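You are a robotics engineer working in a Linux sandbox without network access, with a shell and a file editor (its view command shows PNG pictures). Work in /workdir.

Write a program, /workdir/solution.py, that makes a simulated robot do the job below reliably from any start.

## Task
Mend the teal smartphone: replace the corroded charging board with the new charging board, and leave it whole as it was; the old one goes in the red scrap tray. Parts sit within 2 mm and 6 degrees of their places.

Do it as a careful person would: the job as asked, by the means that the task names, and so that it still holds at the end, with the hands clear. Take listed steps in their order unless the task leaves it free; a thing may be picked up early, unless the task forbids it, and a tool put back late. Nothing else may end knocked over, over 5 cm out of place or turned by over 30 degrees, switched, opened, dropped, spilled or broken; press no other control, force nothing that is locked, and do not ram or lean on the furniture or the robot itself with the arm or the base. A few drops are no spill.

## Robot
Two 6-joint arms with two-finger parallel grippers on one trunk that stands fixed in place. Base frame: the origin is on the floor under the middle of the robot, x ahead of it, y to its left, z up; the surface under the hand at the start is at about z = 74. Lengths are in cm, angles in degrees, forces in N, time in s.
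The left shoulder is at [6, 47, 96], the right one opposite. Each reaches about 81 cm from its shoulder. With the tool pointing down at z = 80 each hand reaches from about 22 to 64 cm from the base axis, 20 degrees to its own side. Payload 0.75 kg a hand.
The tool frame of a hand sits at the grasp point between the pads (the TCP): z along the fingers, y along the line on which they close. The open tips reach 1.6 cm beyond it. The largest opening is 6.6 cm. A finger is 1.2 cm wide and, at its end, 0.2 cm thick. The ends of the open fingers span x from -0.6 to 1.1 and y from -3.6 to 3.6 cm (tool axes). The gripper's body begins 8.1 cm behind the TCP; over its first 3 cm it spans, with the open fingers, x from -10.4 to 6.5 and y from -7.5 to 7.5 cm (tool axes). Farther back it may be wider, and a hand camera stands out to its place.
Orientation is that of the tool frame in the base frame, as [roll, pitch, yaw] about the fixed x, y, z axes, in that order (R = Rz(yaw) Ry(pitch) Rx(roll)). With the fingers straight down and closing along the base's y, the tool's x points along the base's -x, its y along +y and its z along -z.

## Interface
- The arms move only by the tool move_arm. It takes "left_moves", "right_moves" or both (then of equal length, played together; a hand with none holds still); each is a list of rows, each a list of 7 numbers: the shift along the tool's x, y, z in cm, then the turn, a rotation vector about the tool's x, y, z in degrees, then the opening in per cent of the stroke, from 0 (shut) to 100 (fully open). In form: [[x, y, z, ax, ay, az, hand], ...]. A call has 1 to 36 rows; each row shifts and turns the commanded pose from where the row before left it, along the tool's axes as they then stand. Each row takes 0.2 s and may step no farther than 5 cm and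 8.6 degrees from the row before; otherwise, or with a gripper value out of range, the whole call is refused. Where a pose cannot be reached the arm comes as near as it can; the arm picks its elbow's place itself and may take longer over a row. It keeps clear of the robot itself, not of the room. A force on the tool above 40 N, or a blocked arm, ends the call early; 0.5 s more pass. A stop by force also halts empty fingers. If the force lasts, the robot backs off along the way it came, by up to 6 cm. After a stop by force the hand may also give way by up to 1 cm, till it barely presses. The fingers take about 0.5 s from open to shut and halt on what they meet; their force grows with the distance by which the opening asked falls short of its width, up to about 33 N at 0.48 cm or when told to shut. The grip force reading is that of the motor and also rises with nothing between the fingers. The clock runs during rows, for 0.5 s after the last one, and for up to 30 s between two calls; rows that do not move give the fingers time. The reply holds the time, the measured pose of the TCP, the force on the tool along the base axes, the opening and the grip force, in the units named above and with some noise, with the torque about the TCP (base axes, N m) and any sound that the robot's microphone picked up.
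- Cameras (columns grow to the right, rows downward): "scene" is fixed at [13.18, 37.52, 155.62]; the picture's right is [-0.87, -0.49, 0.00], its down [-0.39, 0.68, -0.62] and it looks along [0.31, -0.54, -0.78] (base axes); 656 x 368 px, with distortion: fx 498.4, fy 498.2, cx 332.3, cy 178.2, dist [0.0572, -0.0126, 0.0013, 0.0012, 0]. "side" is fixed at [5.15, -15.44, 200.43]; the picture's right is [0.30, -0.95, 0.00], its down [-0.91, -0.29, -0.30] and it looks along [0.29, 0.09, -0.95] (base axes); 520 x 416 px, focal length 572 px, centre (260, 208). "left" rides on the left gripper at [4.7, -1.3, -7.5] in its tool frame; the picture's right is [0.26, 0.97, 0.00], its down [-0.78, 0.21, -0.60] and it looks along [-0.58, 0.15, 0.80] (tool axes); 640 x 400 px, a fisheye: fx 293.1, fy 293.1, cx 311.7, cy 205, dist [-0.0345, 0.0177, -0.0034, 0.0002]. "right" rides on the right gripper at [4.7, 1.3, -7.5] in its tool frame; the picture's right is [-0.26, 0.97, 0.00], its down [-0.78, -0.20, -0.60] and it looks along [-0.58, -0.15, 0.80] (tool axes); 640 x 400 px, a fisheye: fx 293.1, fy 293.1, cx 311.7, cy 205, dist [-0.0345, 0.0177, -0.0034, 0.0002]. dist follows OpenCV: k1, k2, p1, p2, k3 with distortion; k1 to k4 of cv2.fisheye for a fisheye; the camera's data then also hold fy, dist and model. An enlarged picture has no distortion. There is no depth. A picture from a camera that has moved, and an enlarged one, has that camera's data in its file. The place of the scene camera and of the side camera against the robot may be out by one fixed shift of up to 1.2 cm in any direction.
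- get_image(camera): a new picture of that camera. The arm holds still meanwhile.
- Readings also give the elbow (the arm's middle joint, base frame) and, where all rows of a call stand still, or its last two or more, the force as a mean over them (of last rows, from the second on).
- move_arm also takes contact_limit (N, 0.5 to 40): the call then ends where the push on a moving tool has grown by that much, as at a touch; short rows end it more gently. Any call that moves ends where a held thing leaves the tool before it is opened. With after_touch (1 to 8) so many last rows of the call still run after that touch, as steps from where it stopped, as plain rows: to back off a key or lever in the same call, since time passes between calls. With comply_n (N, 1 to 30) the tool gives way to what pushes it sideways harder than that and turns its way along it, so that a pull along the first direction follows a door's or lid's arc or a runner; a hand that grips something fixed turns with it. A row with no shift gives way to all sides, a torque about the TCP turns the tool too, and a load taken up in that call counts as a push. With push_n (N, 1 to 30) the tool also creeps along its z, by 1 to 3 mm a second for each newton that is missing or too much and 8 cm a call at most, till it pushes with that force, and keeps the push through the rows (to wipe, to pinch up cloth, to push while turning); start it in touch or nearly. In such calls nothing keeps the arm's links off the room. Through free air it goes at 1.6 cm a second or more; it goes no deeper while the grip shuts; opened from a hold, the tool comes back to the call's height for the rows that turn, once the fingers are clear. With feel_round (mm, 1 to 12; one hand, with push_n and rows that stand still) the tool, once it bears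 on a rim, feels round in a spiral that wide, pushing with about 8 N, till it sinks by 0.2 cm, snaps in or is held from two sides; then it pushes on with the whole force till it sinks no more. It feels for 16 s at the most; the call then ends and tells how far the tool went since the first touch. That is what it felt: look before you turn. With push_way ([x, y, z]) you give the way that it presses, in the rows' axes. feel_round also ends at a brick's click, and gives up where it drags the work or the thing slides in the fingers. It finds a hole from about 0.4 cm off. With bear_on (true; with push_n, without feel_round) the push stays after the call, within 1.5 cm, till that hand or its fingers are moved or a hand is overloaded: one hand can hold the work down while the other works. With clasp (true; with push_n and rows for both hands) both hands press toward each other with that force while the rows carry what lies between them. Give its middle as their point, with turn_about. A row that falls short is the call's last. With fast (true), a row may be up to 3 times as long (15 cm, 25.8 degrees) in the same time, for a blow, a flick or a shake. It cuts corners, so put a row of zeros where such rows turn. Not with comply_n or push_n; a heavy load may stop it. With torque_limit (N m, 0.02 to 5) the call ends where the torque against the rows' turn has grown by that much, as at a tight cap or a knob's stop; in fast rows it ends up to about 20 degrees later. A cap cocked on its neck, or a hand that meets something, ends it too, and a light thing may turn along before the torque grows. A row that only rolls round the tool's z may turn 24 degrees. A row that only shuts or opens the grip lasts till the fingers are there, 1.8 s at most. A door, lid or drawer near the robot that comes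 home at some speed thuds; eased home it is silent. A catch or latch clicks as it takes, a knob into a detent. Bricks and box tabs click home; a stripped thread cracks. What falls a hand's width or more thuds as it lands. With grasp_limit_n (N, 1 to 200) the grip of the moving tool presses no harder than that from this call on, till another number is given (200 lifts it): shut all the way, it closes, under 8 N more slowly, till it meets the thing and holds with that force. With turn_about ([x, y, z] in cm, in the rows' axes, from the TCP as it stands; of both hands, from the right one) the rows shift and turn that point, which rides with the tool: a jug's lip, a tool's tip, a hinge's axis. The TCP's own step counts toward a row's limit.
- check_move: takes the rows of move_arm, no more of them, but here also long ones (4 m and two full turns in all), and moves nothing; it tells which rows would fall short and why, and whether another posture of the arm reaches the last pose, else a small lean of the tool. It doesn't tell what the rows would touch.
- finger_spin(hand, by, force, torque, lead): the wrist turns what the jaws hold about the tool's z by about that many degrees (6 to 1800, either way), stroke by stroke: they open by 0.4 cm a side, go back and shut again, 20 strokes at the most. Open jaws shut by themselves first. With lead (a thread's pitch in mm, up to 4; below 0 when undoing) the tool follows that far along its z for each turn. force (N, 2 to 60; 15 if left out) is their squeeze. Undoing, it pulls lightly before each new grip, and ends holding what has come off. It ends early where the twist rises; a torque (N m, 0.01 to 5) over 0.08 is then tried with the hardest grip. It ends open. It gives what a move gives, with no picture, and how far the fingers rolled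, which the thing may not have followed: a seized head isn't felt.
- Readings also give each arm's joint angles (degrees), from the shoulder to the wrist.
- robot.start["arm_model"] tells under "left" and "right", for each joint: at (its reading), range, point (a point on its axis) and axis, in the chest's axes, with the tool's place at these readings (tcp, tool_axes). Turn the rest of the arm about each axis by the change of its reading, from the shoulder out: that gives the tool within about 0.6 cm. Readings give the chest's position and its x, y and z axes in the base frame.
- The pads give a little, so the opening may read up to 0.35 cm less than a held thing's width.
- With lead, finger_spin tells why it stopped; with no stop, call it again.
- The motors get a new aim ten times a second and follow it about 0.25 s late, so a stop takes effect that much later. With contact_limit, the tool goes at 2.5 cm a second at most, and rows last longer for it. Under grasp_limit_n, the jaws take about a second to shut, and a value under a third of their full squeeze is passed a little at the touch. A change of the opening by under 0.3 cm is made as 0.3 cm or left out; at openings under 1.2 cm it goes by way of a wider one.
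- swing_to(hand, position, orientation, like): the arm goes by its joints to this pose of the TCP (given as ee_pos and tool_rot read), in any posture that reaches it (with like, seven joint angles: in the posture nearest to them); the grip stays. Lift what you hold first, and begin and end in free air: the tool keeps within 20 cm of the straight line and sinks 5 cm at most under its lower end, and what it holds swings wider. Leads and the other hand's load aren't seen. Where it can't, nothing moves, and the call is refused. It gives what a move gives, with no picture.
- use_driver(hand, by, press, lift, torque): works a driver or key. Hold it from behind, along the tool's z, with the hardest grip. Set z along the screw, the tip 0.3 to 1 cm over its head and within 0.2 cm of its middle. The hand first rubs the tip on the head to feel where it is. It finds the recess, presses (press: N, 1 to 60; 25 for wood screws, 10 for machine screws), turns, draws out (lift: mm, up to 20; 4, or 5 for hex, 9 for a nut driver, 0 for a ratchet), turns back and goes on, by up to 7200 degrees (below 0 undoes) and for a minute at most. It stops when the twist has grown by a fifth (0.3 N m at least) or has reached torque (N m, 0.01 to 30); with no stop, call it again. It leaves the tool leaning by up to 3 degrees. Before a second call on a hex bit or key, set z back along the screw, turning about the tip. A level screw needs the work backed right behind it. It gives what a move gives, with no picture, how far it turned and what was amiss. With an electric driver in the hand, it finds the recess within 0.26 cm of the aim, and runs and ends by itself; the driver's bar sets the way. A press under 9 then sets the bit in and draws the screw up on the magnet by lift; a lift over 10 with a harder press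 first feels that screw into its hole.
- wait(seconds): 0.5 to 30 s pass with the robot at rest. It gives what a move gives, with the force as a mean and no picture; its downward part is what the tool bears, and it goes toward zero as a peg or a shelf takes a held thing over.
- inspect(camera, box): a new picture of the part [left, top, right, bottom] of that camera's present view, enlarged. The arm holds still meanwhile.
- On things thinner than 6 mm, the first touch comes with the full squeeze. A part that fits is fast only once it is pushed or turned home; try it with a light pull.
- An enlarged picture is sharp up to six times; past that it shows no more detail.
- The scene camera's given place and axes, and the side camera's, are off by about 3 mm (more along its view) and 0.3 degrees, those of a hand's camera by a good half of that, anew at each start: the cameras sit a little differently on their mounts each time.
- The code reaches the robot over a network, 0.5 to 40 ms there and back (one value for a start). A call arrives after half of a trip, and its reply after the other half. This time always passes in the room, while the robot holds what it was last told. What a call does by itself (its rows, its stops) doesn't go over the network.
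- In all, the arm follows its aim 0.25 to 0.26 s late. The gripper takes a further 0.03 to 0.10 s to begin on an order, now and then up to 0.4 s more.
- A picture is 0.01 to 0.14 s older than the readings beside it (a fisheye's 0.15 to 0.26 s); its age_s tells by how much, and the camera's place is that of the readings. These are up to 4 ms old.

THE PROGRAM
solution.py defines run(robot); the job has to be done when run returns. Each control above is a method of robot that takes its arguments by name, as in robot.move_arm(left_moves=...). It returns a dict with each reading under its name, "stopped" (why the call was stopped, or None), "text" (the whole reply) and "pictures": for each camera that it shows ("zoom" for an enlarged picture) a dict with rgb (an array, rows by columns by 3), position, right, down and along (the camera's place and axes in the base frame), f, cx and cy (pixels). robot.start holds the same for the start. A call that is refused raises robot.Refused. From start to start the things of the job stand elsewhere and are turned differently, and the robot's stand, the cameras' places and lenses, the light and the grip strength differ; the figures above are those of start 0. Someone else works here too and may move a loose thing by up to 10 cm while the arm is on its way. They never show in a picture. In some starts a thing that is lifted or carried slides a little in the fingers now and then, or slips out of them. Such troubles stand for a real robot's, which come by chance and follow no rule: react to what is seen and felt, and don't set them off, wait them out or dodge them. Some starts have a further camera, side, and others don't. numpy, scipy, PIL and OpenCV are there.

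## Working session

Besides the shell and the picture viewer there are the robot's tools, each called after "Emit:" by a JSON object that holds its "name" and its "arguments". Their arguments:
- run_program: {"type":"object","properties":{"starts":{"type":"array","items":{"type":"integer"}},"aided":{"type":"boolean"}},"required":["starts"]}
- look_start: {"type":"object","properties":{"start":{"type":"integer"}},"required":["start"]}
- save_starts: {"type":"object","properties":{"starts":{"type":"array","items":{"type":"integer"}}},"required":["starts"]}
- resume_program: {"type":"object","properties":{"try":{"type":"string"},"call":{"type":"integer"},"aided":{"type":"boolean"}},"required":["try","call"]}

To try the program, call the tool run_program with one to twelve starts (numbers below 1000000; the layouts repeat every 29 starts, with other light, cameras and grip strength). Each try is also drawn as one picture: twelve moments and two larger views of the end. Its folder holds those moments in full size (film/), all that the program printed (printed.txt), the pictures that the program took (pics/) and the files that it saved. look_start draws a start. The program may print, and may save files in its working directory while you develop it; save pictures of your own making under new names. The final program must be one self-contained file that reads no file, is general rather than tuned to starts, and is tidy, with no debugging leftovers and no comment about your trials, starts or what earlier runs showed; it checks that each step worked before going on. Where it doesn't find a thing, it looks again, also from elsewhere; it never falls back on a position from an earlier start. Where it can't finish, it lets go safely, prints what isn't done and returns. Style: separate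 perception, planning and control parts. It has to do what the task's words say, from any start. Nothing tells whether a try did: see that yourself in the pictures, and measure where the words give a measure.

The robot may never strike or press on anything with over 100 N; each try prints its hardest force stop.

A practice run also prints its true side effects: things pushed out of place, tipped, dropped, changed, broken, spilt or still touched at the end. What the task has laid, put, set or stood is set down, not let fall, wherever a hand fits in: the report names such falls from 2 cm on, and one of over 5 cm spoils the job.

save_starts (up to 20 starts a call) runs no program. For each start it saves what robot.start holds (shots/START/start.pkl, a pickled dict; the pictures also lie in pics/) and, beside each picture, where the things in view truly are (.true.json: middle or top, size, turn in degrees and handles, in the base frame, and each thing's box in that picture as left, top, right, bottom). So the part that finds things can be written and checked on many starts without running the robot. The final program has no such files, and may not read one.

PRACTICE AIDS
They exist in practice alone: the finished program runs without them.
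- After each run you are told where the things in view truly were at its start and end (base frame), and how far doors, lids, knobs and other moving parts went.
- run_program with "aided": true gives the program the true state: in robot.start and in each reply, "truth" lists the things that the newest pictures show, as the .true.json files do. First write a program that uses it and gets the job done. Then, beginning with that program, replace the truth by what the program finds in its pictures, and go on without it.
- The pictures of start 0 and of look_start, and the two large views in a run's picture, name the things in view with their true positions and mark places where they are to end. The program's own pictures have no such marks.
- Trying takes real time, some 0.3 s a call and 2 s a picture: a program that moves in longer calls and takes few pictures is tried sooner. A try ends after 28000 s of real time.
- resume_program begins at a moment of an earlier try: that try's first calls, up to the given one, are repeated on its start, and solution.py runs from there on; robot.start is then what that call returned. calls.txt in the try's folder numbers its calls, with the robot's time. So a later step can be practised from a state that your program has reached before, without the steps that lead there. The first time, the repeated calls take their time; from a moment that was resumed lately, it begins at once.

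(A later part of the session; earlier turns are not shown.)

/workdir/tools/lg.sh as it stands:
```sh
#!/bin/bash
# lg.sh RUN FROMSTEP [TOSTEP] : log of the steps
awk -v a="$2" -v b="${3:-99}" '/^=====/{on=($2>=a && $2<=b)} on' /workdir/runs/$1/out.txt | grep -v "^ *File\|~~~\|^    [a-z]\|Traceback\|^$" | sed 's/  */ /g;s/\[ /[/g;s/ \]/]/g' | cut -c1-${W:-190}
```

Emit:
{"name": "run_program", "arguments": {"starts": [2001,2002,2003,2004,2005,2006,2007,2008,2009,2010,2011,2012], "aided": true}}

```text
start 2001: the program ran to its end; ended at 775 s after 665 calls; force stops 0; side effects: none; picture: runs/041_start2001/film.png
truly, at the start (base frame, cm): new charging board middle [43.0, 8.0, 75.3], turned -90.0 degrees; smartphone frame middle [48.8, -4.5, 76.0], turned -90.0 degrees; teal back cover middle [48.8, -4.5, 76.3], turned -90.0 degrees; scrap top [34.6, -7.0, 74.4], turned -84.0 degrees; red scrap tray middle [34.6, -7.0, 75.1], turned -84.0 degrees; display module middle [45.5, -31.2, 75.3], turned -90.0 degrees; earpiece capsule middle [45.5, -37.3, 75.3], turned -90.0 degrees; round loudspeaker middle [56.0, -31.2, 75.4], turned -90.0 degrees; grey chassis middle [58.0, -39.0, 75.7], turned -90.0 degrees; rubber keypad middle [45.5, -48.0, 75.4], turned -90.0 degrees; smartphone leaflet middle [72.4, -6.9, 87.3], turned -93.0 degrees
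truly, at the end (base frame, cm): new charging board middle [43.8, -4.5, 75.9], turned -90.0 degrees; white battery middle [47.9, -4.5, 76.0], turned -90.0 degrees; square loudspeaker middle [43.8, -3.0, 76.2], turned -89.0 degrees; charging coil middle [48.0, -4.6, 76.2], turned -90.0 degrees; smartphone frame middle [48.8, -4.5, 76.0], turned -90.0 degrees; amber link cable middle [47.8, -5.3, 75.9], turned -90.0 degrees; connector guard middle [43.8, -5.1, 76.4], turned -90.0 degrees; teal back cover middle [48.8, -4.5, 76.3], turned -90.0 degrees; corroded charging board middle [34.4, -7.2, 74.6], turned -90.0 degrees; scrap top [34.6, -7.0, 74.4], turned -84.0 degrees; earpiece capsule middle [45.5, -37.3, 75.3], turned -90.0 degrees; white torch lamp middle [45.5, -42.0, 75.4], turned -90.0 degrees; display module middle [45.5, -31.2, 75.3], turned -90.0 degrees; rubber keypad middle [45.5, -48.0, 75.4], turned -90.0 degrees; round loudspeaker middle [56.0, -31.2, 75.4], turned -90.0 degrees; grey chassis middle [58.0, -39.0, 75.7], turned -90.0 degrees
Trying again: the fingers did not close well on the new board.
Trying again: the new board is not where it was.

start 2002: the program ran to its end; ended at 713 s after 640 calls; force stops 0; side effects: none; picture: runs/041_start2002/film.png
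truly, at the start (base frame, cm): new charging board middle [38.0, 18.0, 75.3], turned -90.0 degrees; smartphone frame middle [43.8, 5.5, 76.0], turned -90.0 degrees; teal back cover middle [43.8, 5.5, 76.3], turned -90.0 degrees; scrap top [48.5, 19.5, 74.4], turned -90.0 degrees; display module middle [40.5, -21.2, 75.3], turned -90.0 degrees; round loudspeaker middle [51.0, -21.2, 75.4], turned -90.0 degrees; earpiece capsule middle [40.5, -27.3, 75.3], turned -90.0 degrees; red scrap tray middle [48.5, 19.5, 75.1], turned -90.0 degrees; white torch lamp middle [40.5, -32.0, 75.4], turned -90.0 degrees; grey chassis middle [53.0, -29.0, 75.7], turned -90.0 degrees; rubber keypad middle [40.5, -38.0, 75.4], turned -90.0 degrees; smartphone leaflet middle [71.0, 5.8, 87.3], turned -89.0 degrees; front housing middle [53.0, -38.0, 75.6], turned -90.0 degrees
truly, at the end (base frame, cm): new charging board middle [38.8, 5.5, 75.9], turned -91.0 degrees; white battery middle [42.9, 5.5, 76.0], turned -90.0 degrees; square loudspeaker middle [38.8, 7.0, 76.2], turned -90.0 degrees; charging coil middle [43.0, 5.6, 76.2], turned -90.0 degrees; smartphone frame middle [43.8, 5.5, 76.0], turned -90.0 degrees; amber link cable middle [42.8, 4.7, 75.9], turned -91.0 degrees; connector guard middle [38.8, 5.0, 76.4], turned -90.0 degrees; teal back cover middle [43.8, 5.5, 76.3], turned -90.0 degrees; corroded charging board middle [47.5, 17.0, 74.6], turned -68.0 degrees; scrap top [48.5, 19.5, 74.4], turned -90.0 degrees; rubber keypad middle [40.5, -38.0, 75.4], turned -90.0 degrees; white torch lamp middle [40.5, -32.0, 75.4], turned -90.0 degrees; earpiece capsule middle [40.5, -27.3, 75.3], turned -90.0 degrees; display module middle [40.5, -21.2, 75.3], turned -90.0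 degrees; front housing middle [53.0, -38.0, 75.6], turned -90.0 degrees; grey chassis middle [53.0, -29.0, 75.7], turned -90.0 degrees
Trying again: the left arm stopped in row 10 (left hand): the held thing left the tool; the commanded pose is now the measured one.
Trying again: the link cable is not where it was.
Trying again: the battery did not drop into its seat.

start 2003: the program ran to its end; ended at 783 s after 711 calls; force stops 1, the hardest at 40 N; side effects: none; picture: runs/041_start2003/film.png
truly, at the start (base frame, cm): new charging board middle [38.0, 13.0, 75.3], turned -90.0 degrees; smartphone frame middle [43.8, 0.5, 76.0], turned -90.0 degrees; teal back cover middle [43.8, 0.5, 76.3], turned -90.0 degrees; scrap top [48.5, 14.5, 74.4], turned -90.0 degrees; red scrap tray middle [48.5, 14.5, 75.1], turned -90.0 degrees; display module middle [40.5, -26.2, 75.3], turned -90.0 degrees; earpiece capsule middle [40.5, -32.3, 75.3], turned -90.0 degrees; round loudspeaker middle [51.0, -26.2, 75.4], turned -90.0 degrees; white torch lamp middle [40.5, -37.0, 75.4], turned -90.0 degrees
truly, at the end (base frame, cm): new charging board middle [38.8, 0.5, 75.9], turned -90.0 degrees; smartphone frame middle [43.8, 0.5, 76.0], turned -90.0 degrees; amber link cable middle [42.8, -0.3, 75.9], turned -89.0 degrees; teal back cover middle [43.8, 0.5, 76.3], turned -90.0 degrees; corroded charging board middle [48.4, 14.6, 74.6], turned -90.0 degrees; scrap top [48.5, 14.5, 74.4], turned -90.0 degrees; white torch lamp middle [40.5, -37.0, 75.4], turned -90.0 degrees; earpiece capsule middle [40.5, -32.3, 75.3], turned -90.0 degrees; rubber keypad middle [40.5, -43.0, 75.4], turned -90.0 degrees; display module middle [40.5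, -26.2, 75.3], turned -90.0 degrees; grey chassis middle [53.0, -34.0, 75.7], turned -90.0 degrees; round loudspeaker middle [51.0, -26.2, 75.4], turned -90.0 degrees; front housing middle [53.0, -43.0, 75.6], turned -90.0 degrees; red scrap tray middle [48.5, 14.5, 75.1], turned -90.0 degrees; green main board middle [53.0, -63.0, 75.3], turned -90.0 degrees; keypad phone leaflet middle [74.4, -53.0, 87.3], turned -90.0 degrees
Trying again: the left arm stopped in row 3 (left hand): the force on the tool passed its limit at 40 N (the readings are from after the stop); the commanded pose is now the measured one.
Trying again: the charging coil did not drop into its seat.

start 2004: the program ran to its end; ended at 688 s after 618 calls; force stops 0; side effects: none; picture: runs/041_start2004/film.png
truly, at the start (base frame, cm): new charging board middle [43.0, 3.0, 75.3], turned -90.0 degrees; smartphone frame middle [48.8, -9.5, 76.0], turned -90.0 degrees; teal back cover middle [48.8, -9.5, 76.3], turned -90.0 degrees; scrap top [53.5, 4.5, 74.4], turned -90.0 degrees; display module middle [45.5, -36.2, 75.3], turned -90.0 degrees; red scrap tray middle [53.5, 4.5, 75.1], turned -90.0 degrees; earpiece capsule middle [45.5, -42.3, 75.3], turned -90.0 degrees; round loudspeaker middle [56.0, -36.2, 75.4], turned -90.0 degrees; white torch lamp middle [45.5, -47.0, 75.4], turned -90.0 degrees; grey chassis middle [58.0, -44.0, 75.7], turned -90.0 degrees; rubber keypad middle [45.5, -53.0, 75.4], turned -90.0 degrees; smartphone leaflet middle [77.2, -13.9, 87.3], turned -77.0 degrees
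truly, at the end (base frame, cm): new charging board middle [43.8, -9.5, 75.9], turned -90.0 degrees; smartphone frame middle [48.8, -9.5, 76.0], turned -90.0 degrees; teal back cover middle [48.8, -9.5, 76.3], turned -90.0 degrees; scrap top [53.7, 4.7, 74.4], turned -90.0 degrees; display module middle [45.5, -36.2, 75.3], turned -90.0 degrees; earpiece capsule middle [45.5, -42.3, 75.3], turned -90.0 degrees; white torch lamp middle [45.5, -47.0, 75.4], turned -90.0 degrees; rubber keypad middle [45.5, -53.0, 75.4], turned -90.0 degrees; round loudspeaker middle [56.0, -36.2, 75.4], turned -90.0 degrees; grey chassis middle [58.0, -44.0, 75.7], turned -90.0 degrees; front housing middle [58.0, -53.0, 75.6], turned -90.0 degrees; red scrap tray middle [53.7, 4.7, 75.1], turned -90.0 degrees

start 2005: the program ran to its end; ended at 620 s after 557 calls; force stops 0; side effects: none; picture: runs/041_start2005/film.png
truly, at the start (base frame, cm): new charging board middle [38.0, 8.0, 75.3], turned -90.0 degrees; smartphone frame middle [43.8, -4.5, 76.0], turned -90.0 degrees; teal back cover middle [43.8, -4.5, 76.3], turned -90.0 degrees; scrap top [30.1, 4.9, 74.4], turned 100.0 degrees; red scrap tray middle [30.1, 4.9, 75.1], turned 100.0 degrees; display module middle [40.5, -31.2, 75.3], turned -90.0 degrees; round loudspeaker middle [51.0, -31.2, 75.4], turned -90.0 degrees; earpiece capsule middle [40.5, -37.3, 75.3], turned -90.0 degrees; white torch lamp middle [40.5, -42.0, 75.4], turned -90.0 degrees; grey chassis middle [53.0, -39.0, 75.7], turned -90.0 degrees; rubber keypad middle [40.5, -48.0, 75.4], turned -90.0 degrees; smartphone leaflet middle [70.7, -6.4, 87.3], turned -85.0 degrees; front housing middle [53.0, -48.0, 75.6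], turned -90.0 degrees
truly, at the end (base frame, cm): new charging board middle [38.8, -4.5, 75.9], turned -90.0 degrees; smartphone frame middle [43.8, -4.5, 76.0], turned -90.0 degrees; teal back cover middle [43.8, -4.5, 76.3], turned -90.0 degrees; corroded charging board middle [30.3, 4.9, 74.6], turned -90.0 degrees; scrap top [30.1, 4.9, 74.4], turned 100.0 degrees; earpiece capsule middle [40.5, -37.3, 75.3], turned -90.0 degrees; white torch lamp middle [40.5, -42.0, 75.4], turned -90.0 degrees; display module middle [40.5, -31.2, 75.3], turned -90.0 degrees; rubber keypad middle [40.5, -48.0, 75.4], turned -90.0 degrees; round loudspeaker middle [51.0, -31.2, 75.4], turned -90.0 degrees; grey chassis middle [53.0, -39.0, 75.7], turned -90.0 degrees; front housing middle [53.0, -48.0, 75.6], turned -90.0 degrees; red scrap tray middle [30.1, 4.9, 75.1], turned 100.0 degrees; green main board middle [53.0, -68.0, 75.3], turned -90.0 degrees; keypad phone leaflet middle [74.4, -58.0, 87.3], turned -90.0 degrees
Trying again: the right arm stopped in row 19 (right hand): the held thing left the tool; the commanded pose is now the measured one.

start 2006: the program ran to its end; ended at 435 s after 359 calls; force stops 1, the hardest at 40 N; side effects: none; picture: runs/041_start2006/film.png
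truly, at the start (base frame, cm): new charging board middle [43.0, 8.0, 75.3], turned -90.0 degrees; smartphone frame middle [48.8, -4.5, 76.0], turned -90.0 degrees; teal back cover middle [48.8, -4.5, 76.3], turned -90.0 degrees; scrap top [53.5, 9.5, 74.4], turned -90.0 degrees; display module middle [45.5, -31.2, 75.3], turned -90.0 degrees; earpiece capsule middle [45.5, -37.3, 75.3], turned -90.0 degrees; round loudspeaker middle [56.0, -31.2, 75.4], turned -90.0 degrees; white torch lamp middle [45.5, -42.0, 75.4], turned -90.0 degrees; red scrap tray middle [53.5, 9.5, 75.1], turned -90.0 degrees; grey chassis middle [58.0, -39.0, 75.7], turned -90.0 degrees; rubber keypad middle [45.5, -48.0, 75.4], turned -90.0 degrees; smartphone leaflet middle [73.9, -4.7, 87.3], turned -88.0 degrees
truly, at the end (base frame, cm): new charging board middle [46.4, 9.1, 74.8], turned -15.0 degrees; white battery middle [31.1, 0.4, 74.2], turned -89.0 degrees; square loudspeaker middle [38.0, -18.2, 74.4], turned -88.0 degrees; charging coil middle [31.7, -15.6, 74.3], turned -88.0 degrees; smartphone frame middle [48.8, -4.5, 76.0], turned -90.0 degrees; amber link cable middle [28.5, 5.7, 74.2], turned -90.0 degrees; connector guard middle [37.6, -14.2, 74.2], turned 1.0 degrees; teal back cover middle [31.7, -7.5, 74.5], turned -88.0 degrees; corroded charging board middle [55.6, 11.3, 74.6], turned -119.0 degrees; scrap top [54.2, 9.3, 74.4], turned -89.0 degrees; earpiece capsule middle [45.5, -37.3, 75.3], turned -90.0 degrees; white torch lamp middle [45.5, -42.0, 75.4], turned -90.0 degrees; display module middle [45.5, -31.2, 75.3], turned -90.0 degrees; rubber keypad middle [45.5, -48.0, 75.4], turned -90.0 degrees; round loudspeaker middle [56.0, -31.2, 75.4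], turned -90.0 degrees; grey chassis middle [58.0, -39.0, 75.7], turned -90.0 degrees
Trying again: the fingers did not close well on the new board.
Trying again: the new board is not where it was.
Trying again: the fingers do not come down beside the new board.
Trying again: the fingers do not come down beside the new board.
FAILED Trouble('the left arm stopped in row 3 (left hand): the force on the tool passed its limit at 40 N (the readings are from after the stop); the commanded pose is now the measured one')

start 2007: the program ran to its end; ended at 600 s after 337 calls; force stops 0; side effects: none; picture: runs/041_start2007/film.png
truly, at the start (base frame, cm): new charging board middle [43.0, 18.0, 75.3], turned -90.0 degrees; smartphone frame middle [48.8, 5.5, 76.0], turned -90.0 degrees; teal back cover middle [48.8, 5.5, 76.3], turned -90.0 degrees; scrap top [53.5, 19.5, 74.4], turned -90.0 degrees; display module middle [45.5, -21.2, 75.3], turned -90.0 degrees; earpiece capsule middle [45.5, -27.3, 75.3], turned -90.0 degrees; red scrap tray middle [53.5, 19.5, 75.1], turned -90.0 degrees; round loudspeaker middle [56.0, -21.2, 75.4], turned -90.0 degrees; white torch lamp middle [45.5, -32.0, 75.4], turned -90.0 degrees; grey chassis middle [58.0, -29.0, 75.7], turned -90.0 degrees; rubber keypad middle [45.5, -38.0, 75.4], turned -90.0 degrees
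truly, at the end (base frame, cm): new charging board middle [43.0, 18.0, 75.3], turned -90.0 degrees; white battery middle [47.9, 5.5, 76.0], turned -90.0 degrees; square loudspeaker middle [43.8, 7.0, 76.2], turned -90.0 degrees; charging coil middle [35.2, -2.1, 74.3], turned -90.0 degrees; smartphone frame middle [48.8, 5.5, 76.0], turned -90.0 degrees; amber link cable middle [47.9, 4.7, 75.9], turned -90.0 degrees; connector guard middle [39.4, 6.0, 74.2], turned 6.0 degrees; teal back cover middle [32.0, 5.8, 74.5], turned -89.0 degrees; corroded charging board middle [43.8, 5.5, 75.9], turned -90.0 degrees; scrap top [53.5, 19.5, 74.4], turned -90.0 degrees; rubber keypad middle [45.5, -38.0, 75.4], turned -90.0 degrees; white torch lamp middle [45.5, -32.0, 75.4], turned -90.0 degrees; earpiece capsule middle [45.5, -27.3, 75.3], turned -90.0 degrees; display module middle [45.5, -21.2, 75.3], turned -90.0 degrees; grey chassis middle [58.0, -29.0, 75.7], turned -90.0 degrees; front housing middle [58.0, -38.0, 75.6], turned -90.0 degrees
Trying again: the left arm stopped in row 9 (left hand): the held thing left the tool; the commanded pose is now the measured one.
Trying again: the connector guard is not to be seen.
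Trying again: the connector guard is not to be seen.
Trying again: the connector guard is not to be seen.
FAILED Trouble('the connector guard is not to be seen')

start 2008: the program ran to its end; ended at 694 s after 616 calls; force stops 0; side effects: none; picture: runs/041_start2008/film.png
truly, at the start (base frame, cm): new charging board middle [38.0, 8.0, 75.3], turned -90.0 degrees; smartphone frame middle [43.8, -4.5, 76.0], turned -90.0 degrees; teal back cover middle [43.8, -4.5, 76.3], turned -90.0 degrees; scrap top [48.5, 9.5, 74.4], turned -90.0 degrees; red scrap tray middle [48.5, 9.5, 75.1], turned -90.0 degrees; display module middle [40.5, -31.2, 75.3], turned -90.0 degrees; earpiece capsule middle [40.5, -37.3, 75.3], turned -90.0 degrees; round loudspeaker middle [51.0, -31.2, 75.4], turned -90.0 degrees; white torch lamp middle [40.5, -42.0, 75.4], turned -90.0 degrees; grey chassis middle [53.0, -39.0, 75.7], turned -90.0 degrees
truly, at the end (base frame, cm): new charging board middle [38.8, -4.5, 75.9], turned -90.0 degrees; white battery middle [42.9, -4.5, 76.0], turned -90.0 degrees; square loudspeaker middle [38.8, -3.0, 76.2], turned -90.0 degrees; charging coil middle [43.0, -4.5, 76.2], turned -90.0 degrees; smartphone frame middle [43.8, -4.5, 76.0], turned -90.0 degrees; amber link cable middle [42.8, -5.3, 75.9], turned -90.0 degrees; connector guard middle [38.8, -5.1, 76.4], turned -90.0 degrees; teal back cover middle [43.8, -4.5, 76.3], turned -90.0 degrees; corroded charging board middle [47.7, 10.4, 74.6], turned -89.0 degrees; scrap top [48.5, 9.5, 74.4], turned -90.0 degrees; earpiece capsule middle [40.5, -37.3, 75.3], turned -90.0 degrees; white torch lamp middle [40.5, -42.0, 75.4], turned -90.0 degrees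; display module middle [40.5, -31.2, 75.3], turned -90.0 degrees; rubber keypad middle [40.5, -48.0, 75.4], turned -90.0 degrees; grey chassis middle [53.0, -39.0, 75.7], turned -90.0 degrees; round loudspeaker middle [51.0, -31.2, 75.4], turned -90.0 degrees

start 2009: the program ran to its end; ended at 647 s after 600 calls; force stops 0; side effects: none; picture: runs/041_start2009/film.png
truly, at the start (base frame, cm): new charging board middle [43.0, -2.0, 75.3], turned -90.0 degrees; smartphone frame middle [48.8, -14.5, 76.0], turned -90.0 degrees; teal back cover middle [48.8, -14.5, 76.3], turned -90.0 degrees; scrap top [53.5, -0.5, 74.4], turned -90.0 degrees; display module middle [45.5, -41.2, 75.3], turned -90.0 degrees; earpiece capsule middle [45.5, -47.3, 75.3], turned -90.0 degrees; round loudspeaker middle [56.0, -41.2, 75.4], turned -90.0 degrees; white torch lamp middle [45.5, -52.0, 75.4], turned -90.0 degrees; red scrap tray middle [53.5, -0.5, 75.1], turned -90.0 degrees; grey chassis middle [58.0, -49.0, 75.7], turned -90.0 degrees; smartphone leaflet middle [72.3, -14.9, 87.3], turned -93.0 degrees; rubber keypad middle [45.5, -58.0, 75.4], turned -90.0 degrees; front housing middle [58.0, -58.0, 75.6], turned -90.0 degrees
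truly, at the end (base frame, cm): new charging board middle [43.8, -14.5, 75.9], turned -90.0 degrees; smartphone frame middle [48.8, -14.5, 76.0], turned -90.0 degrees; teal back cover middle [48.8, -14.5, 76.3], turned -90.0 degrees; corroded charging board middle [54.2, -0.5, 74.6], turned -60.0 degrees; scrap top [53.6, -0.5, 74.4], turned -90.0 degrees; display module middle [45.5, -41.2, 75.3], turned -90.0 degrees; earpiece capsule middle [45.5, -47.3, 75.3], turned -90.0 degrees; round loudspeaker middle [56.0, -41.2, 75.4], turned -90.0 degrees; rubber keypad middle [45.5, -58.0, 75.4], turned -90.0 degrees; grey chassis middle [58.0, -49.0, 75.7], turned -90.0 degrees; front housing middle [58.0, -58.0, 75.6], turned -90.0 degrees; smartphone leaflet middle [72.3, -14.9, 87.3], turned -93.0 degrees
Trying again: the right arm stopped in row 9 (right hand): the held thing left the tool; the commanded pose is now the measured one.

start 2010: the program ran to its end; ended at 779 s after 701 calls; force stops 0; side effects: none; picture: runs/041_start2010/film.png
truly, at the start (base frame, cm): new charging board middle [43.0, 8.0, 75.3], turned -90.0 degrees; smartphone frame middle [48.8, -4.5, 76.0], turned -90.0 degrees; teal back cover middle [48.8, -4.5, 76.3], turned -90.0 degrees; scrap top [53.5, 9.5, 74.4], turned -90.0 degrees; red scrap tray middle [53.5, 9.5, 75.1], turned -90.0 degrees; display module middle [45.5, -31.2, 75.3], turned -90.0 degrees; earpiece capsule middle [45.5, -37.3, 75.3], turned -90.0 degrees; round loudspeaker middle [56.0, -31.2, 75.4], turned -90.0 degrees; white torch lamp middle [45.5, -42.0, 75.4], turned -90.0 degrees; grey chassis middle [58.0, -39.0, 75.7], turned -90.0 degrees
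truly, at the end (base frame, cm): new charging board middle [43.8, -4.5, 75.9], turned -90.0 degrees; white battery middle [47.9, -4.5, 76.0], turned -90.0 degrees; charging coil middle [48.0, -4.4, 76.2], turned -90.0 degrees; smartphone frame middle [48.8, -4.5, 76.0], turned -90.0 degrees; amber link cable middle [47.8, -5.3, 75.9], turned -90.0 degrees; connector guard middle [43.8, -5.0, 76.4], turned -89.0 degrees; teal back cover middle [48.8, -4.5, 76.3], turned -90.0 degrees; corroded charging board middle [52.3, 11.6, 74.6], turned -90.0 degrees; scrap top [53.5, 9.5, 74.4], turned -90.0 degrees; earpiece capsule middle [45.5, -37.3, 75.3], turned -90.0 degrees; white torch lamp middle [45.5, -42.0, 75.4], turned -90.0 degrees; display module middle [45.5, -31.2, 75.3], turned -90.0 degrees; rubber keypad middle [45.5, -48.0, 75.4], turned -90.0 degrees; round loudspeaker middle [56.0, -31.2, 75.4], turned -90.0 degrees; grey chassis middle [58.0, -39.0, 75.7], turned -90.0 degrees; front housing middle [58.0, -48.0, 75.6], turned -90.0 degrees
Trying again: the loudspeaker did not drop into its seat.

start 2011: the program ran to its end; ended at 840 s after 769 calls; force stops 0; side effects: none; picture: runs/041_start2011/film.png
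truly, at the start (base frame, cm): new charging board middle [43.0, 8.0, 75.3], turned -90.0 degrees; smartphone frame middle [48.8, -4.5, 76.0], turned -90.0 degrees; teal back cover middle [48.8, -4.5, 76.3], turned -90.0 degrees; scrap top [53.5, 9.5, 74.4], turned -90.0 degrees; red scrap tray middle [53.5, 9.5, 75.1], turned -90.0 degrees; display module middle [45.5, -31.2, 75.3], turned -90.0 degrees; earpiece capsule middle [45.5, -37.3, 75.3], turned -90.0 degrees; round loudspeaker middle [56.0, -31.2, 75.4], turned -90.0 degrees; white torch lamp middle [45.5, -42.0, 75.4], turned -90.0 degrees; grey chassis middle [58.0, -39.0, 75.7], turned -90.0 degrees
truly, at the end (base frame, cm): new charging board middle [43.8, -4.5, 75.9], turned -90.0 degrees; white battery middle [47.9, -4.5, 76.0], turned -90.0 degrees; square loudspeaker middle [43.8, -3.0, 76.2], turned -89.0 degrees; charging coil middle [48.0, -4.5, 76.2], turned -90.0 degrees; smartphone frame middle [48.8, -4.5, 76.0], turned -90.0 degrees; amber link cable middle [47.8, -5.3, 75.9], turned -91.0 degrees; connector guard middle [43.8, -5.1, 76.4], turned -89.0 degrees; teal back cover middle [48.8, -4.5, 76.3], turned -90.0 degrees; corroded charging board middle [54.6, 11.3, 74.6], turned -120.0 degrees; scrap top [53.5, 9.5, 74.4], turned -90.0 degrees; earpiece capsule middle [45.5, -37.3, 75.3], turned -90.0 degrees; white torch lamp middle [45.5, -42.0, 75.4], turned -90.0 degrees; display module middle [45.5, -31.2, 75.3], turned -90.0 degrees; rubber keypad middle [45.5, -48.0, 75.4], turned -90.0 degrees; round loudspeaker middle [56.0, -31.2, 75.4], turned -90.0 degrees; grey chassis middle [58.0, -39.0, 75.7], turned -90.0 degrees
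Trying again: the right arm stopped in row 14 (right hand): the held thing left the tool; the commanded pose is now the measured one.
Trying again: the fingers do not come down beside the link cable.
Trying again: the battery did not drop into its seat.

start 2012: the program ran to its end; ended at 723 s after 659 calls; force stops 0; side effects: none; picture: runs/041_start2012/film.png
truly, at the start (base frame, cm): new charging board middle [43.0, 8.0, 75.3], turned -90.0 degrees; smartphone frame middle [48.8, -4.5, 76.0], turned -90.0 degrees; teal back cover middle [48.8, -4.5, 76.3], turned -90.0 degrees; scrap top [52.9, 8.0, 74.4], turned 126.0 degrees; display module middle [45.5, -31.2, 75.3], turned -90.0 degrees; earpiece capsule middle [45.5, -37.3, 75.3], turned -90.0 degrees; round loudspeaker middle [56.0, -31.2, 75.4], turned -90.0 degrees; red scrap tray middle [52.9, 8.0, 75.1], turned 126.0 degrees; white torch lamp middle [45.5, -42.0, 75.4], turned -90.0 degrees; grey chassis middle [58.0, -39.0, 75.7], turned -90.0 degrees; rubber keypad middle [45.5, -48.0, 75.4], turned -90.0 degrees; smartphone leaflet middle [73.8, -6.1, 87.3], turned -97.0 degrees; front housing middle [58.0, -48.0, 75.6], turned -90.0 degrees
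truly, at the end (base frame, cm): new charging board middle [43.8, -4.5, 75.9], turned -90.0 degrees; white battery middle [47.9, -4.5, 76.0], turned -90.0 degrees; square loudspeaker middle [43.8, -3.0, 76.2], turned -90.0 degrees; charging coil middle [48.0, -4.5, 76.2], turned -90.0 degrees; smartphone frame middle [48.8, -4.5, 76.0], turned -90.0 degrees; amber link cable middle [47.8, -5.3, 75.9], turned -90.0 degrees; connector guard middle [43.8, -5.0, 76.4], turned -89.0 degrees; teal back cover middle [48.8, -4.5, 76.3], turned -90.0 degrees; corroded charging board middle [53.0, 9.5, 74.6], turned -150.0 degrees; scrap top [52.9, 8.0, 74.4], turned 126.0 degrees; earpiece capsule middle [45.5, -37.3, 75.3], turned -90.0 degrees; white torch lamp middle [45.5, -42.0, 75.4], turned -90.0 degrees; display module middle [45.5, -31.2, 75.3], turned -90.0 degrees; rubber keypad middle [45.5, -48.0, 75.4], turned -90.0 degrees; round loudspeaker middle [56.0, -31.2, 75.4], turned -90.0 degrees; grey chassis middle [58.0, -39.0, 75.7], turned -90.0 degrees
```

```bash
cd /workdir && tools/lg.sh 041_start2006 7 8 | grep -v "FRAME r0.1 0.00" | cut -c1-170 | tail -62; tools/lg.sh 041_start2001 8 8 | head -22 | cut -c1-170
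```

```text
213 spot check corroded board 1403 0 0
217 set corroded board 0.07 | r tip [-12.02 2.81 -1.2] F [-10. -15. 13.] gap 0.62 off [1.4 0.4]
223 resembles corroded board 0.82
223 lies corroded board [-11.81 4.83 -1.12] -0.19 0.27
228 calibrate 0.74 [-0.16 0.04 0.14]
233 calibrate 0.96 [0. -0. -0.]
239 resembles corroded board 0.83
243 resembles corroded board 0.81
243 pick corroded board 0.68 [-0.02 0.07 -0.77] | l tip [-11.95 2.9 -0.32] F [-5. 9. 5.] gap 2.09 off [0.3 0.4]
245 touch -0.02 | l tip [-11.9 2.78 -1.16] F [-8. 14. 9.] gap 2.09 off [1.1 0.4]
248 eased 0.08 [-0.03 -0.08 -0.03] | l tip [-11.88 2.72 -1.08] F [7. -12. -4.] gap 2.09 off [-1.3 0.2]
249 grip 10 0 1.4 [-0.03 -0.07 -0.13] | l tip [-11.87 2.73 -0.98] F [-5. 10. -0.] gap 0.62 off [-1.2 0.2]
250 lift 0.45 [0.06 -0.08 0.39]
251 lift 1.0 [0.11 -0.11 0.97]
259 set corroded board -0.06 | l tip [5.25 14.36 -0.64] F [3. -2. 9.] gap 0.62 off [0.8 0.6]
265 resembles corroded board 0.9
265 lies corroded board [6.39 16.08 -0.56] -30.27 0.54
 T old 6.1,15.9,-0.8 y-31 t0 z-1.0
===== 8 fit the new board call 265 real 607 cpu 28
270 resembles new board 0.45
274 fit#126 NEW_BOARD r0.3 0.50/179 [0.02 -0.02 -0.02] [-0. 0. 0.3] 0.0s
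274 fit#127 NEW_BOARD r0.3 0.53/133 [0.11 -0.04 -0.07] [-0. 0.2 -0.4] 0.1s
274 resembles new board 0.48
274 pick new board 0.68 [0.04 -0.07 -0.82] | r tip [-5.99 9.86 0.6] F [-10. -20. 4.] gap 2.16 off [0.1 0.2]
278 touch -0.35 | r tip [-6.04 9.9 -0.62] F [4. 10. 11.] gap 2.12 off [0.8 1.1]
282 fit#128 NEW_BOARD r0.3 0.19/178 [-0.02 -0.04 -0.] [0. 0. -0.5] 0.0s
282 fit#129 NEW_BOARD r0.3 0.24/168 [0.01 -0.06 -0.03] [0.2 0.3 -0.3] 0.1s
282 eased 0.32 [-0.06 0.09 0.08] | r tip [-5.92 10. -0.3] F [6. 12. -4.] gap 2.16 off [-1.8 1.]
283 grip 30 0 1.4 [-0.06 0.14 0.07] | r tip [-5.91 10.04 -0.29] F [10. 20. -4.] gap 0.0 off [-1.8 1.2]
284 TROUBLE the fingers did not close well on the new board
288 resembles new board 0.03
288 TROUBLE the new board is not where it was
295 search new board [-6. 0. 7.] yaw 180.0 0.66 [-2.33 13.65 -0.6] 0.76 [-1.11 18.41 -1.15] yaw 74.0
 T new -2.4,13.6,-0.6 y75 t13 z-1.4
302 resembles new board 0.54
308 resembles new board 0.65
308 pick new board 0.68 [0.07 0.27 -1.82] | l tip [0.33 12.57 0.88] F [10. -11. 21.] gap 2.69 off [2.3 1.3]
313 resembles new board 0.65
313 pick new board 0.68 [0.08 0.26 -1.85] | l tip [0.33 12.59 0.88] F [15. -15. 23.] gap 2.65 off [2.9 1.5]
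317 touch 1.91 | l tip [0.36 12.57 0.9] F [-6. 4. 22.] gap 2.66 off [3. 1.3]
318 TROUBLE the fingers do not come down beside the new board
322 resembles new board 0.75
328 resembles new board 0.76
328 pick new board 0.68 [-0.07 -0.3 -1.94] | l tip [0.22 12.57 0.88] F [-5. 3. 22.] gap 2.66 off [2.6 1.2]
333 resembles new board 0.76
333 pick new board 0.68 [-0.04 -0.26 -1.93] | l tip [0.2 12.62 0.88] F [-6. 6. 22.] gap 2.65 off [3. 1.7]
337 touch 2.02 | l tip [0.2 12.63 0.91] F [-13. 10. 19.] gap 2.62 off [3.1 1.2]
338 TROUBLE the fingers do not come down beside the new board
342 resembles new board 0.61
348 fit#175 NEW_BOARD r0.3 0.60/334 [-0. -0.02 -0.01] [-0. -0.1 0.1] 0.1s
348 fit#176 NEW_BOARD r0.3 0.60/334 [-0. -0.02 -0.01] [0. -0.3 0.1] 0.1s
348 resembles new board 0.69
348 pick new board 0.68 [-0.44 0.02 -2.14] | l tip [0.26 12.34 1.29] F [17. -11. 21.] gap 1.49 off [2.3 1.5]
353 fit#177 NEW_BOARD r0.3 0.61/335 [0.01 0. -0.] [-0. -0. -0.] 0.1s
353 fit#178 NEW_BOARD r0.3 0.61/335 [0.01 -0. 0.] [0. -0.3 -0.] 0.1s
353 resembles new board 0.7
353 pick new board 0.68 [-0.42 0. -2.12] | l tip [0.25 12.36 1.28] F [11. -8. 24.] gap 1.51 off [2.8 2.4]
356 !! ['stopped in row 3 (left hand): the force on the tool passed its limit at 40 N (the readings are from after the stop); the commanded pose is now the measured one']
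356 TROUBLE the left arm stopped in row 3 (left hand): the force on the tool passed its limit at 40 N (the readings are from after the stop); the commanded pose is now th
FAILED solution.py", line 1909, in take
<run_path>.Trouble: the left arm stopped in row 3 (left hand): the force on the tool passed its limit at 40 N (the readings are from after the stop); the commanded pose i
 T tray 5.3,13.8,-0.3 y1 t0 z-1.4 | old 6.7,15.8,-0.8 y-29 t0 z-1.0
===== 8 fit the new board call 228 real 561 cpu 36
231 resembles new board 0.85
235 resembles new board 0.85
235 pick new board 0.68 [-0.01 -0.03 -0.74] | r tip [-5.97 10.58 1.19] F [-4. -6. -1.] gap 2.63 off [-0.8 0.6]
239 touch -0.87 | r tip [-6.06 10.33 -0.47] F [4. 3. 12.] gap 2.66 off [1.2 0.7]
242 eased 1.04 [-0.04 -0.03 -0.12] | r tip [-5.92 10.55 0.57] F [6. 8. -8.] gap 2.63 off [-2.5 0.9]
243 grip -20 3 1.4 [0.08 0.02 -0.34] | r tip [-5.86 10.67 0.79] F [22. 26. -7.] gap 0.0 off [-2.2 0.6]
244 TROUBLE the fingers did not close well on the new board
250 calibrate 0.81 [-0.16 -0.06 0.17]
255 calibrate 0.78 [0. -0. -0.01]
261 calibrate 0.93 [0. 0. -0.]
266 resembles new board -0.03
266 TROUBLE the new board is not where it was
273 search new board [-9. 12. 7.] yaw 180.0 0.65 [-2.8 13.94 -1.08] 0.82 [1.9 13.75 -2.49] yaw -2.5
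 T new -2.9,13.9,-0.9 y-2 t14 z-1.4
277 resembles new board 0.89
281 resembles new board 0.88
281 pick new board 0.68 [-0.14 0.08 -0.76] | l tip [-2.96 12. 0.] F [-1. 1. 6.] gap 2.15 off [0.4 0.6]
284 resembles new board 0.88
284 pick new board 0.68 [-0.11 0.02 -0.58] | l tip [-2.94 12.05 -0.18] F [8. -8. 0.] gap 2.15 off [-0.5 0.5]
287 touch 0.0 | l tip [-3.06 12.15 -0.87] F [-10. 12. 11.] gap 2.15 off [1.5 0.4]
290 fit#186 NEW_BOARD r0.3 0.56/297 [0.08 0.02 0.] [0.1 -0.1 0.6] 0.0s
```

```bash
cd /workdir && tools/lg.sh 041_start2007 3 3 | grep -v "FRAME r0.1 0.00" | cut -c1-170 | head -40
```

```text
===== 3 take out the connector guard call 78 real 253 cpu 24
86 pick connector guard 0.73 [0.16 -0.04 -0.73] | l tip [-5.02 -0.42 1.65] F [-4. 4. 3.] gap 2.26 off [0.2 -0.1]
90 pick connector guard 0.73 [-0.08 -0.06 -0.82] | l tip [-5.04 -0.67 1.74] F [-1. 0. -2.] gap 2.26 off [-1. 0.1]
94 pick connector guard 0.0 [0.07 0.02 -0.06] | l tip [-4.97 -0.53 0.99] F [2. -2. -4.] gap 2.26 off [-1.2 0.5]
95 relaxed [0.07 0.01 -0.07]
96 grip 5 0 0.6 [0.07 -0.01 -0.07] | l tip [-5. -0.53 1.] F [9. -9. -0.] gap 1.6 off [-1.1 0.3]
97 !! ['heard: pop'] None
97 lift 0.45 [0.08 -0.07 0.57]
98 lift 1.0 [0.12 -0.09 1.36]
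99 !! ['stopped in row 9 (left hand): the held thing left the tool; the commanded pose is now the measured one'] stopped in row 9 (left hand): the held thing left the too
99 TROUBLE the left arm stopped in row 9 (left hand): the held thing left the tool; the commanded pose is now the measured one
139 calibrate 0.79 [-0.24 0.32 0.3]
144 calibrate 0.95 [0. -0.01 0.01]
149 TROUBLE the connector guard is not to be seen
161 search connector guard [-9. -8. 7.] yaw 180.0 0.23 [7.17 -9.19 -1.2] 0.42 None
163 search connector guard [-9. -8. 7.] yaw 180.0 0.21 [2.09 -8.8 -1.2] 0.42 None
168 search connector guard [-21. -4. 7.] yaw 180.0 0.24 [0.31 1.43 1.1] 0.42 None
180 search connector guard [-18. -4. 7.] yaw 180.0 0.32 [-1.05 -8.32 -1.2] 0.42 None
185 search connector guard [-24. 0. 7.] yaw 180.0 0.24 [0.38 1.4 1.1] 0.42 None
204 TROUBLE the connector guard is not to be seen
210 search connector guard [-12. -8. 7.] yaw 180.0 0.22 [2.98 -10.95 -1.2] 0.42 None
215 search connector guard [-18. -4. 7.] yaw 180.0 0.18 [0.14 1.4 1.1] 0.42 None
230 search connector guard [-21. -4. 7.] yaw 180.0 0.21 [0.29 1.46 1.1] 0.42 None
235 search connector guard [-6. -12. 7.] yaw 180.0 0.53 [-10.84 1. -0.35] 0.42 None
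237 search connector guard [-6. -12. 7.] yaw 180.0 0.21 [-10.22 1.78 -0.66] 0.42 None
249 search connector guard [3. -24. 7.] yaw 180.0 0.15 [14.95 -32.55 -1.2] 0.42 None
265 TROUBLE the connector guard is not to be seen
271 search connector guard [-12. -8. 7.] yaw 180.0 0.24 [3. -9.69 -1.2] 0.42 None
273 search connector guard [-12. -8. 7.] yaw 180.0 0.23 [3.7 -12.29 -1.2] 0.42 None
278 search connector guard [-18. -4. 7.] yaw 180.0 0.32 [-1.8 -8.42 -1.2] 0.42 None
280 search connector guard [-18. -4. 7.] yaw 180.0 0.26 [-6.13 -8.44 -1.2] 0.42 None
282 search connector guard [-18. -4. 7.] yaw 180.0 0.16 [0.09 1.34 1.1] 0.42 None
287 search connector guard [-24. 0. 7.] yaw 180.0 0.22 [0.24 1.39 1.1] 0.42 None
292 search connector guard [-9. -8. 7.] yaw 180.0 0.24 [7.22 -9.99 -1.2] 0.42 None
294 search connector guard [-9. -8. 7.] yaw 180.0 0.22 [2.82 -8.78 -1.2] 0.42 None
306 search connector guard [-18. -4. 7.] yaw 180.0 0.19 [0.49 -8.38 -1.2] 0.42 None
311 search connector guard [-6. -12. 7.] yaw 180.0 0.18 [-10.36 1.79 -0.5] 0.42 None
316 search connector guard [-21. -4. 7.] yaw 180.0 0.31 [-5.15 -9.15 -1.2] 0.42 None
318 search connector guard [-21. -4. 7.] yaw 180.0 0.24 [0.3 1.43 1.1] 0.42 None
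334 TROUBLE the connector guard is not to be seen
```

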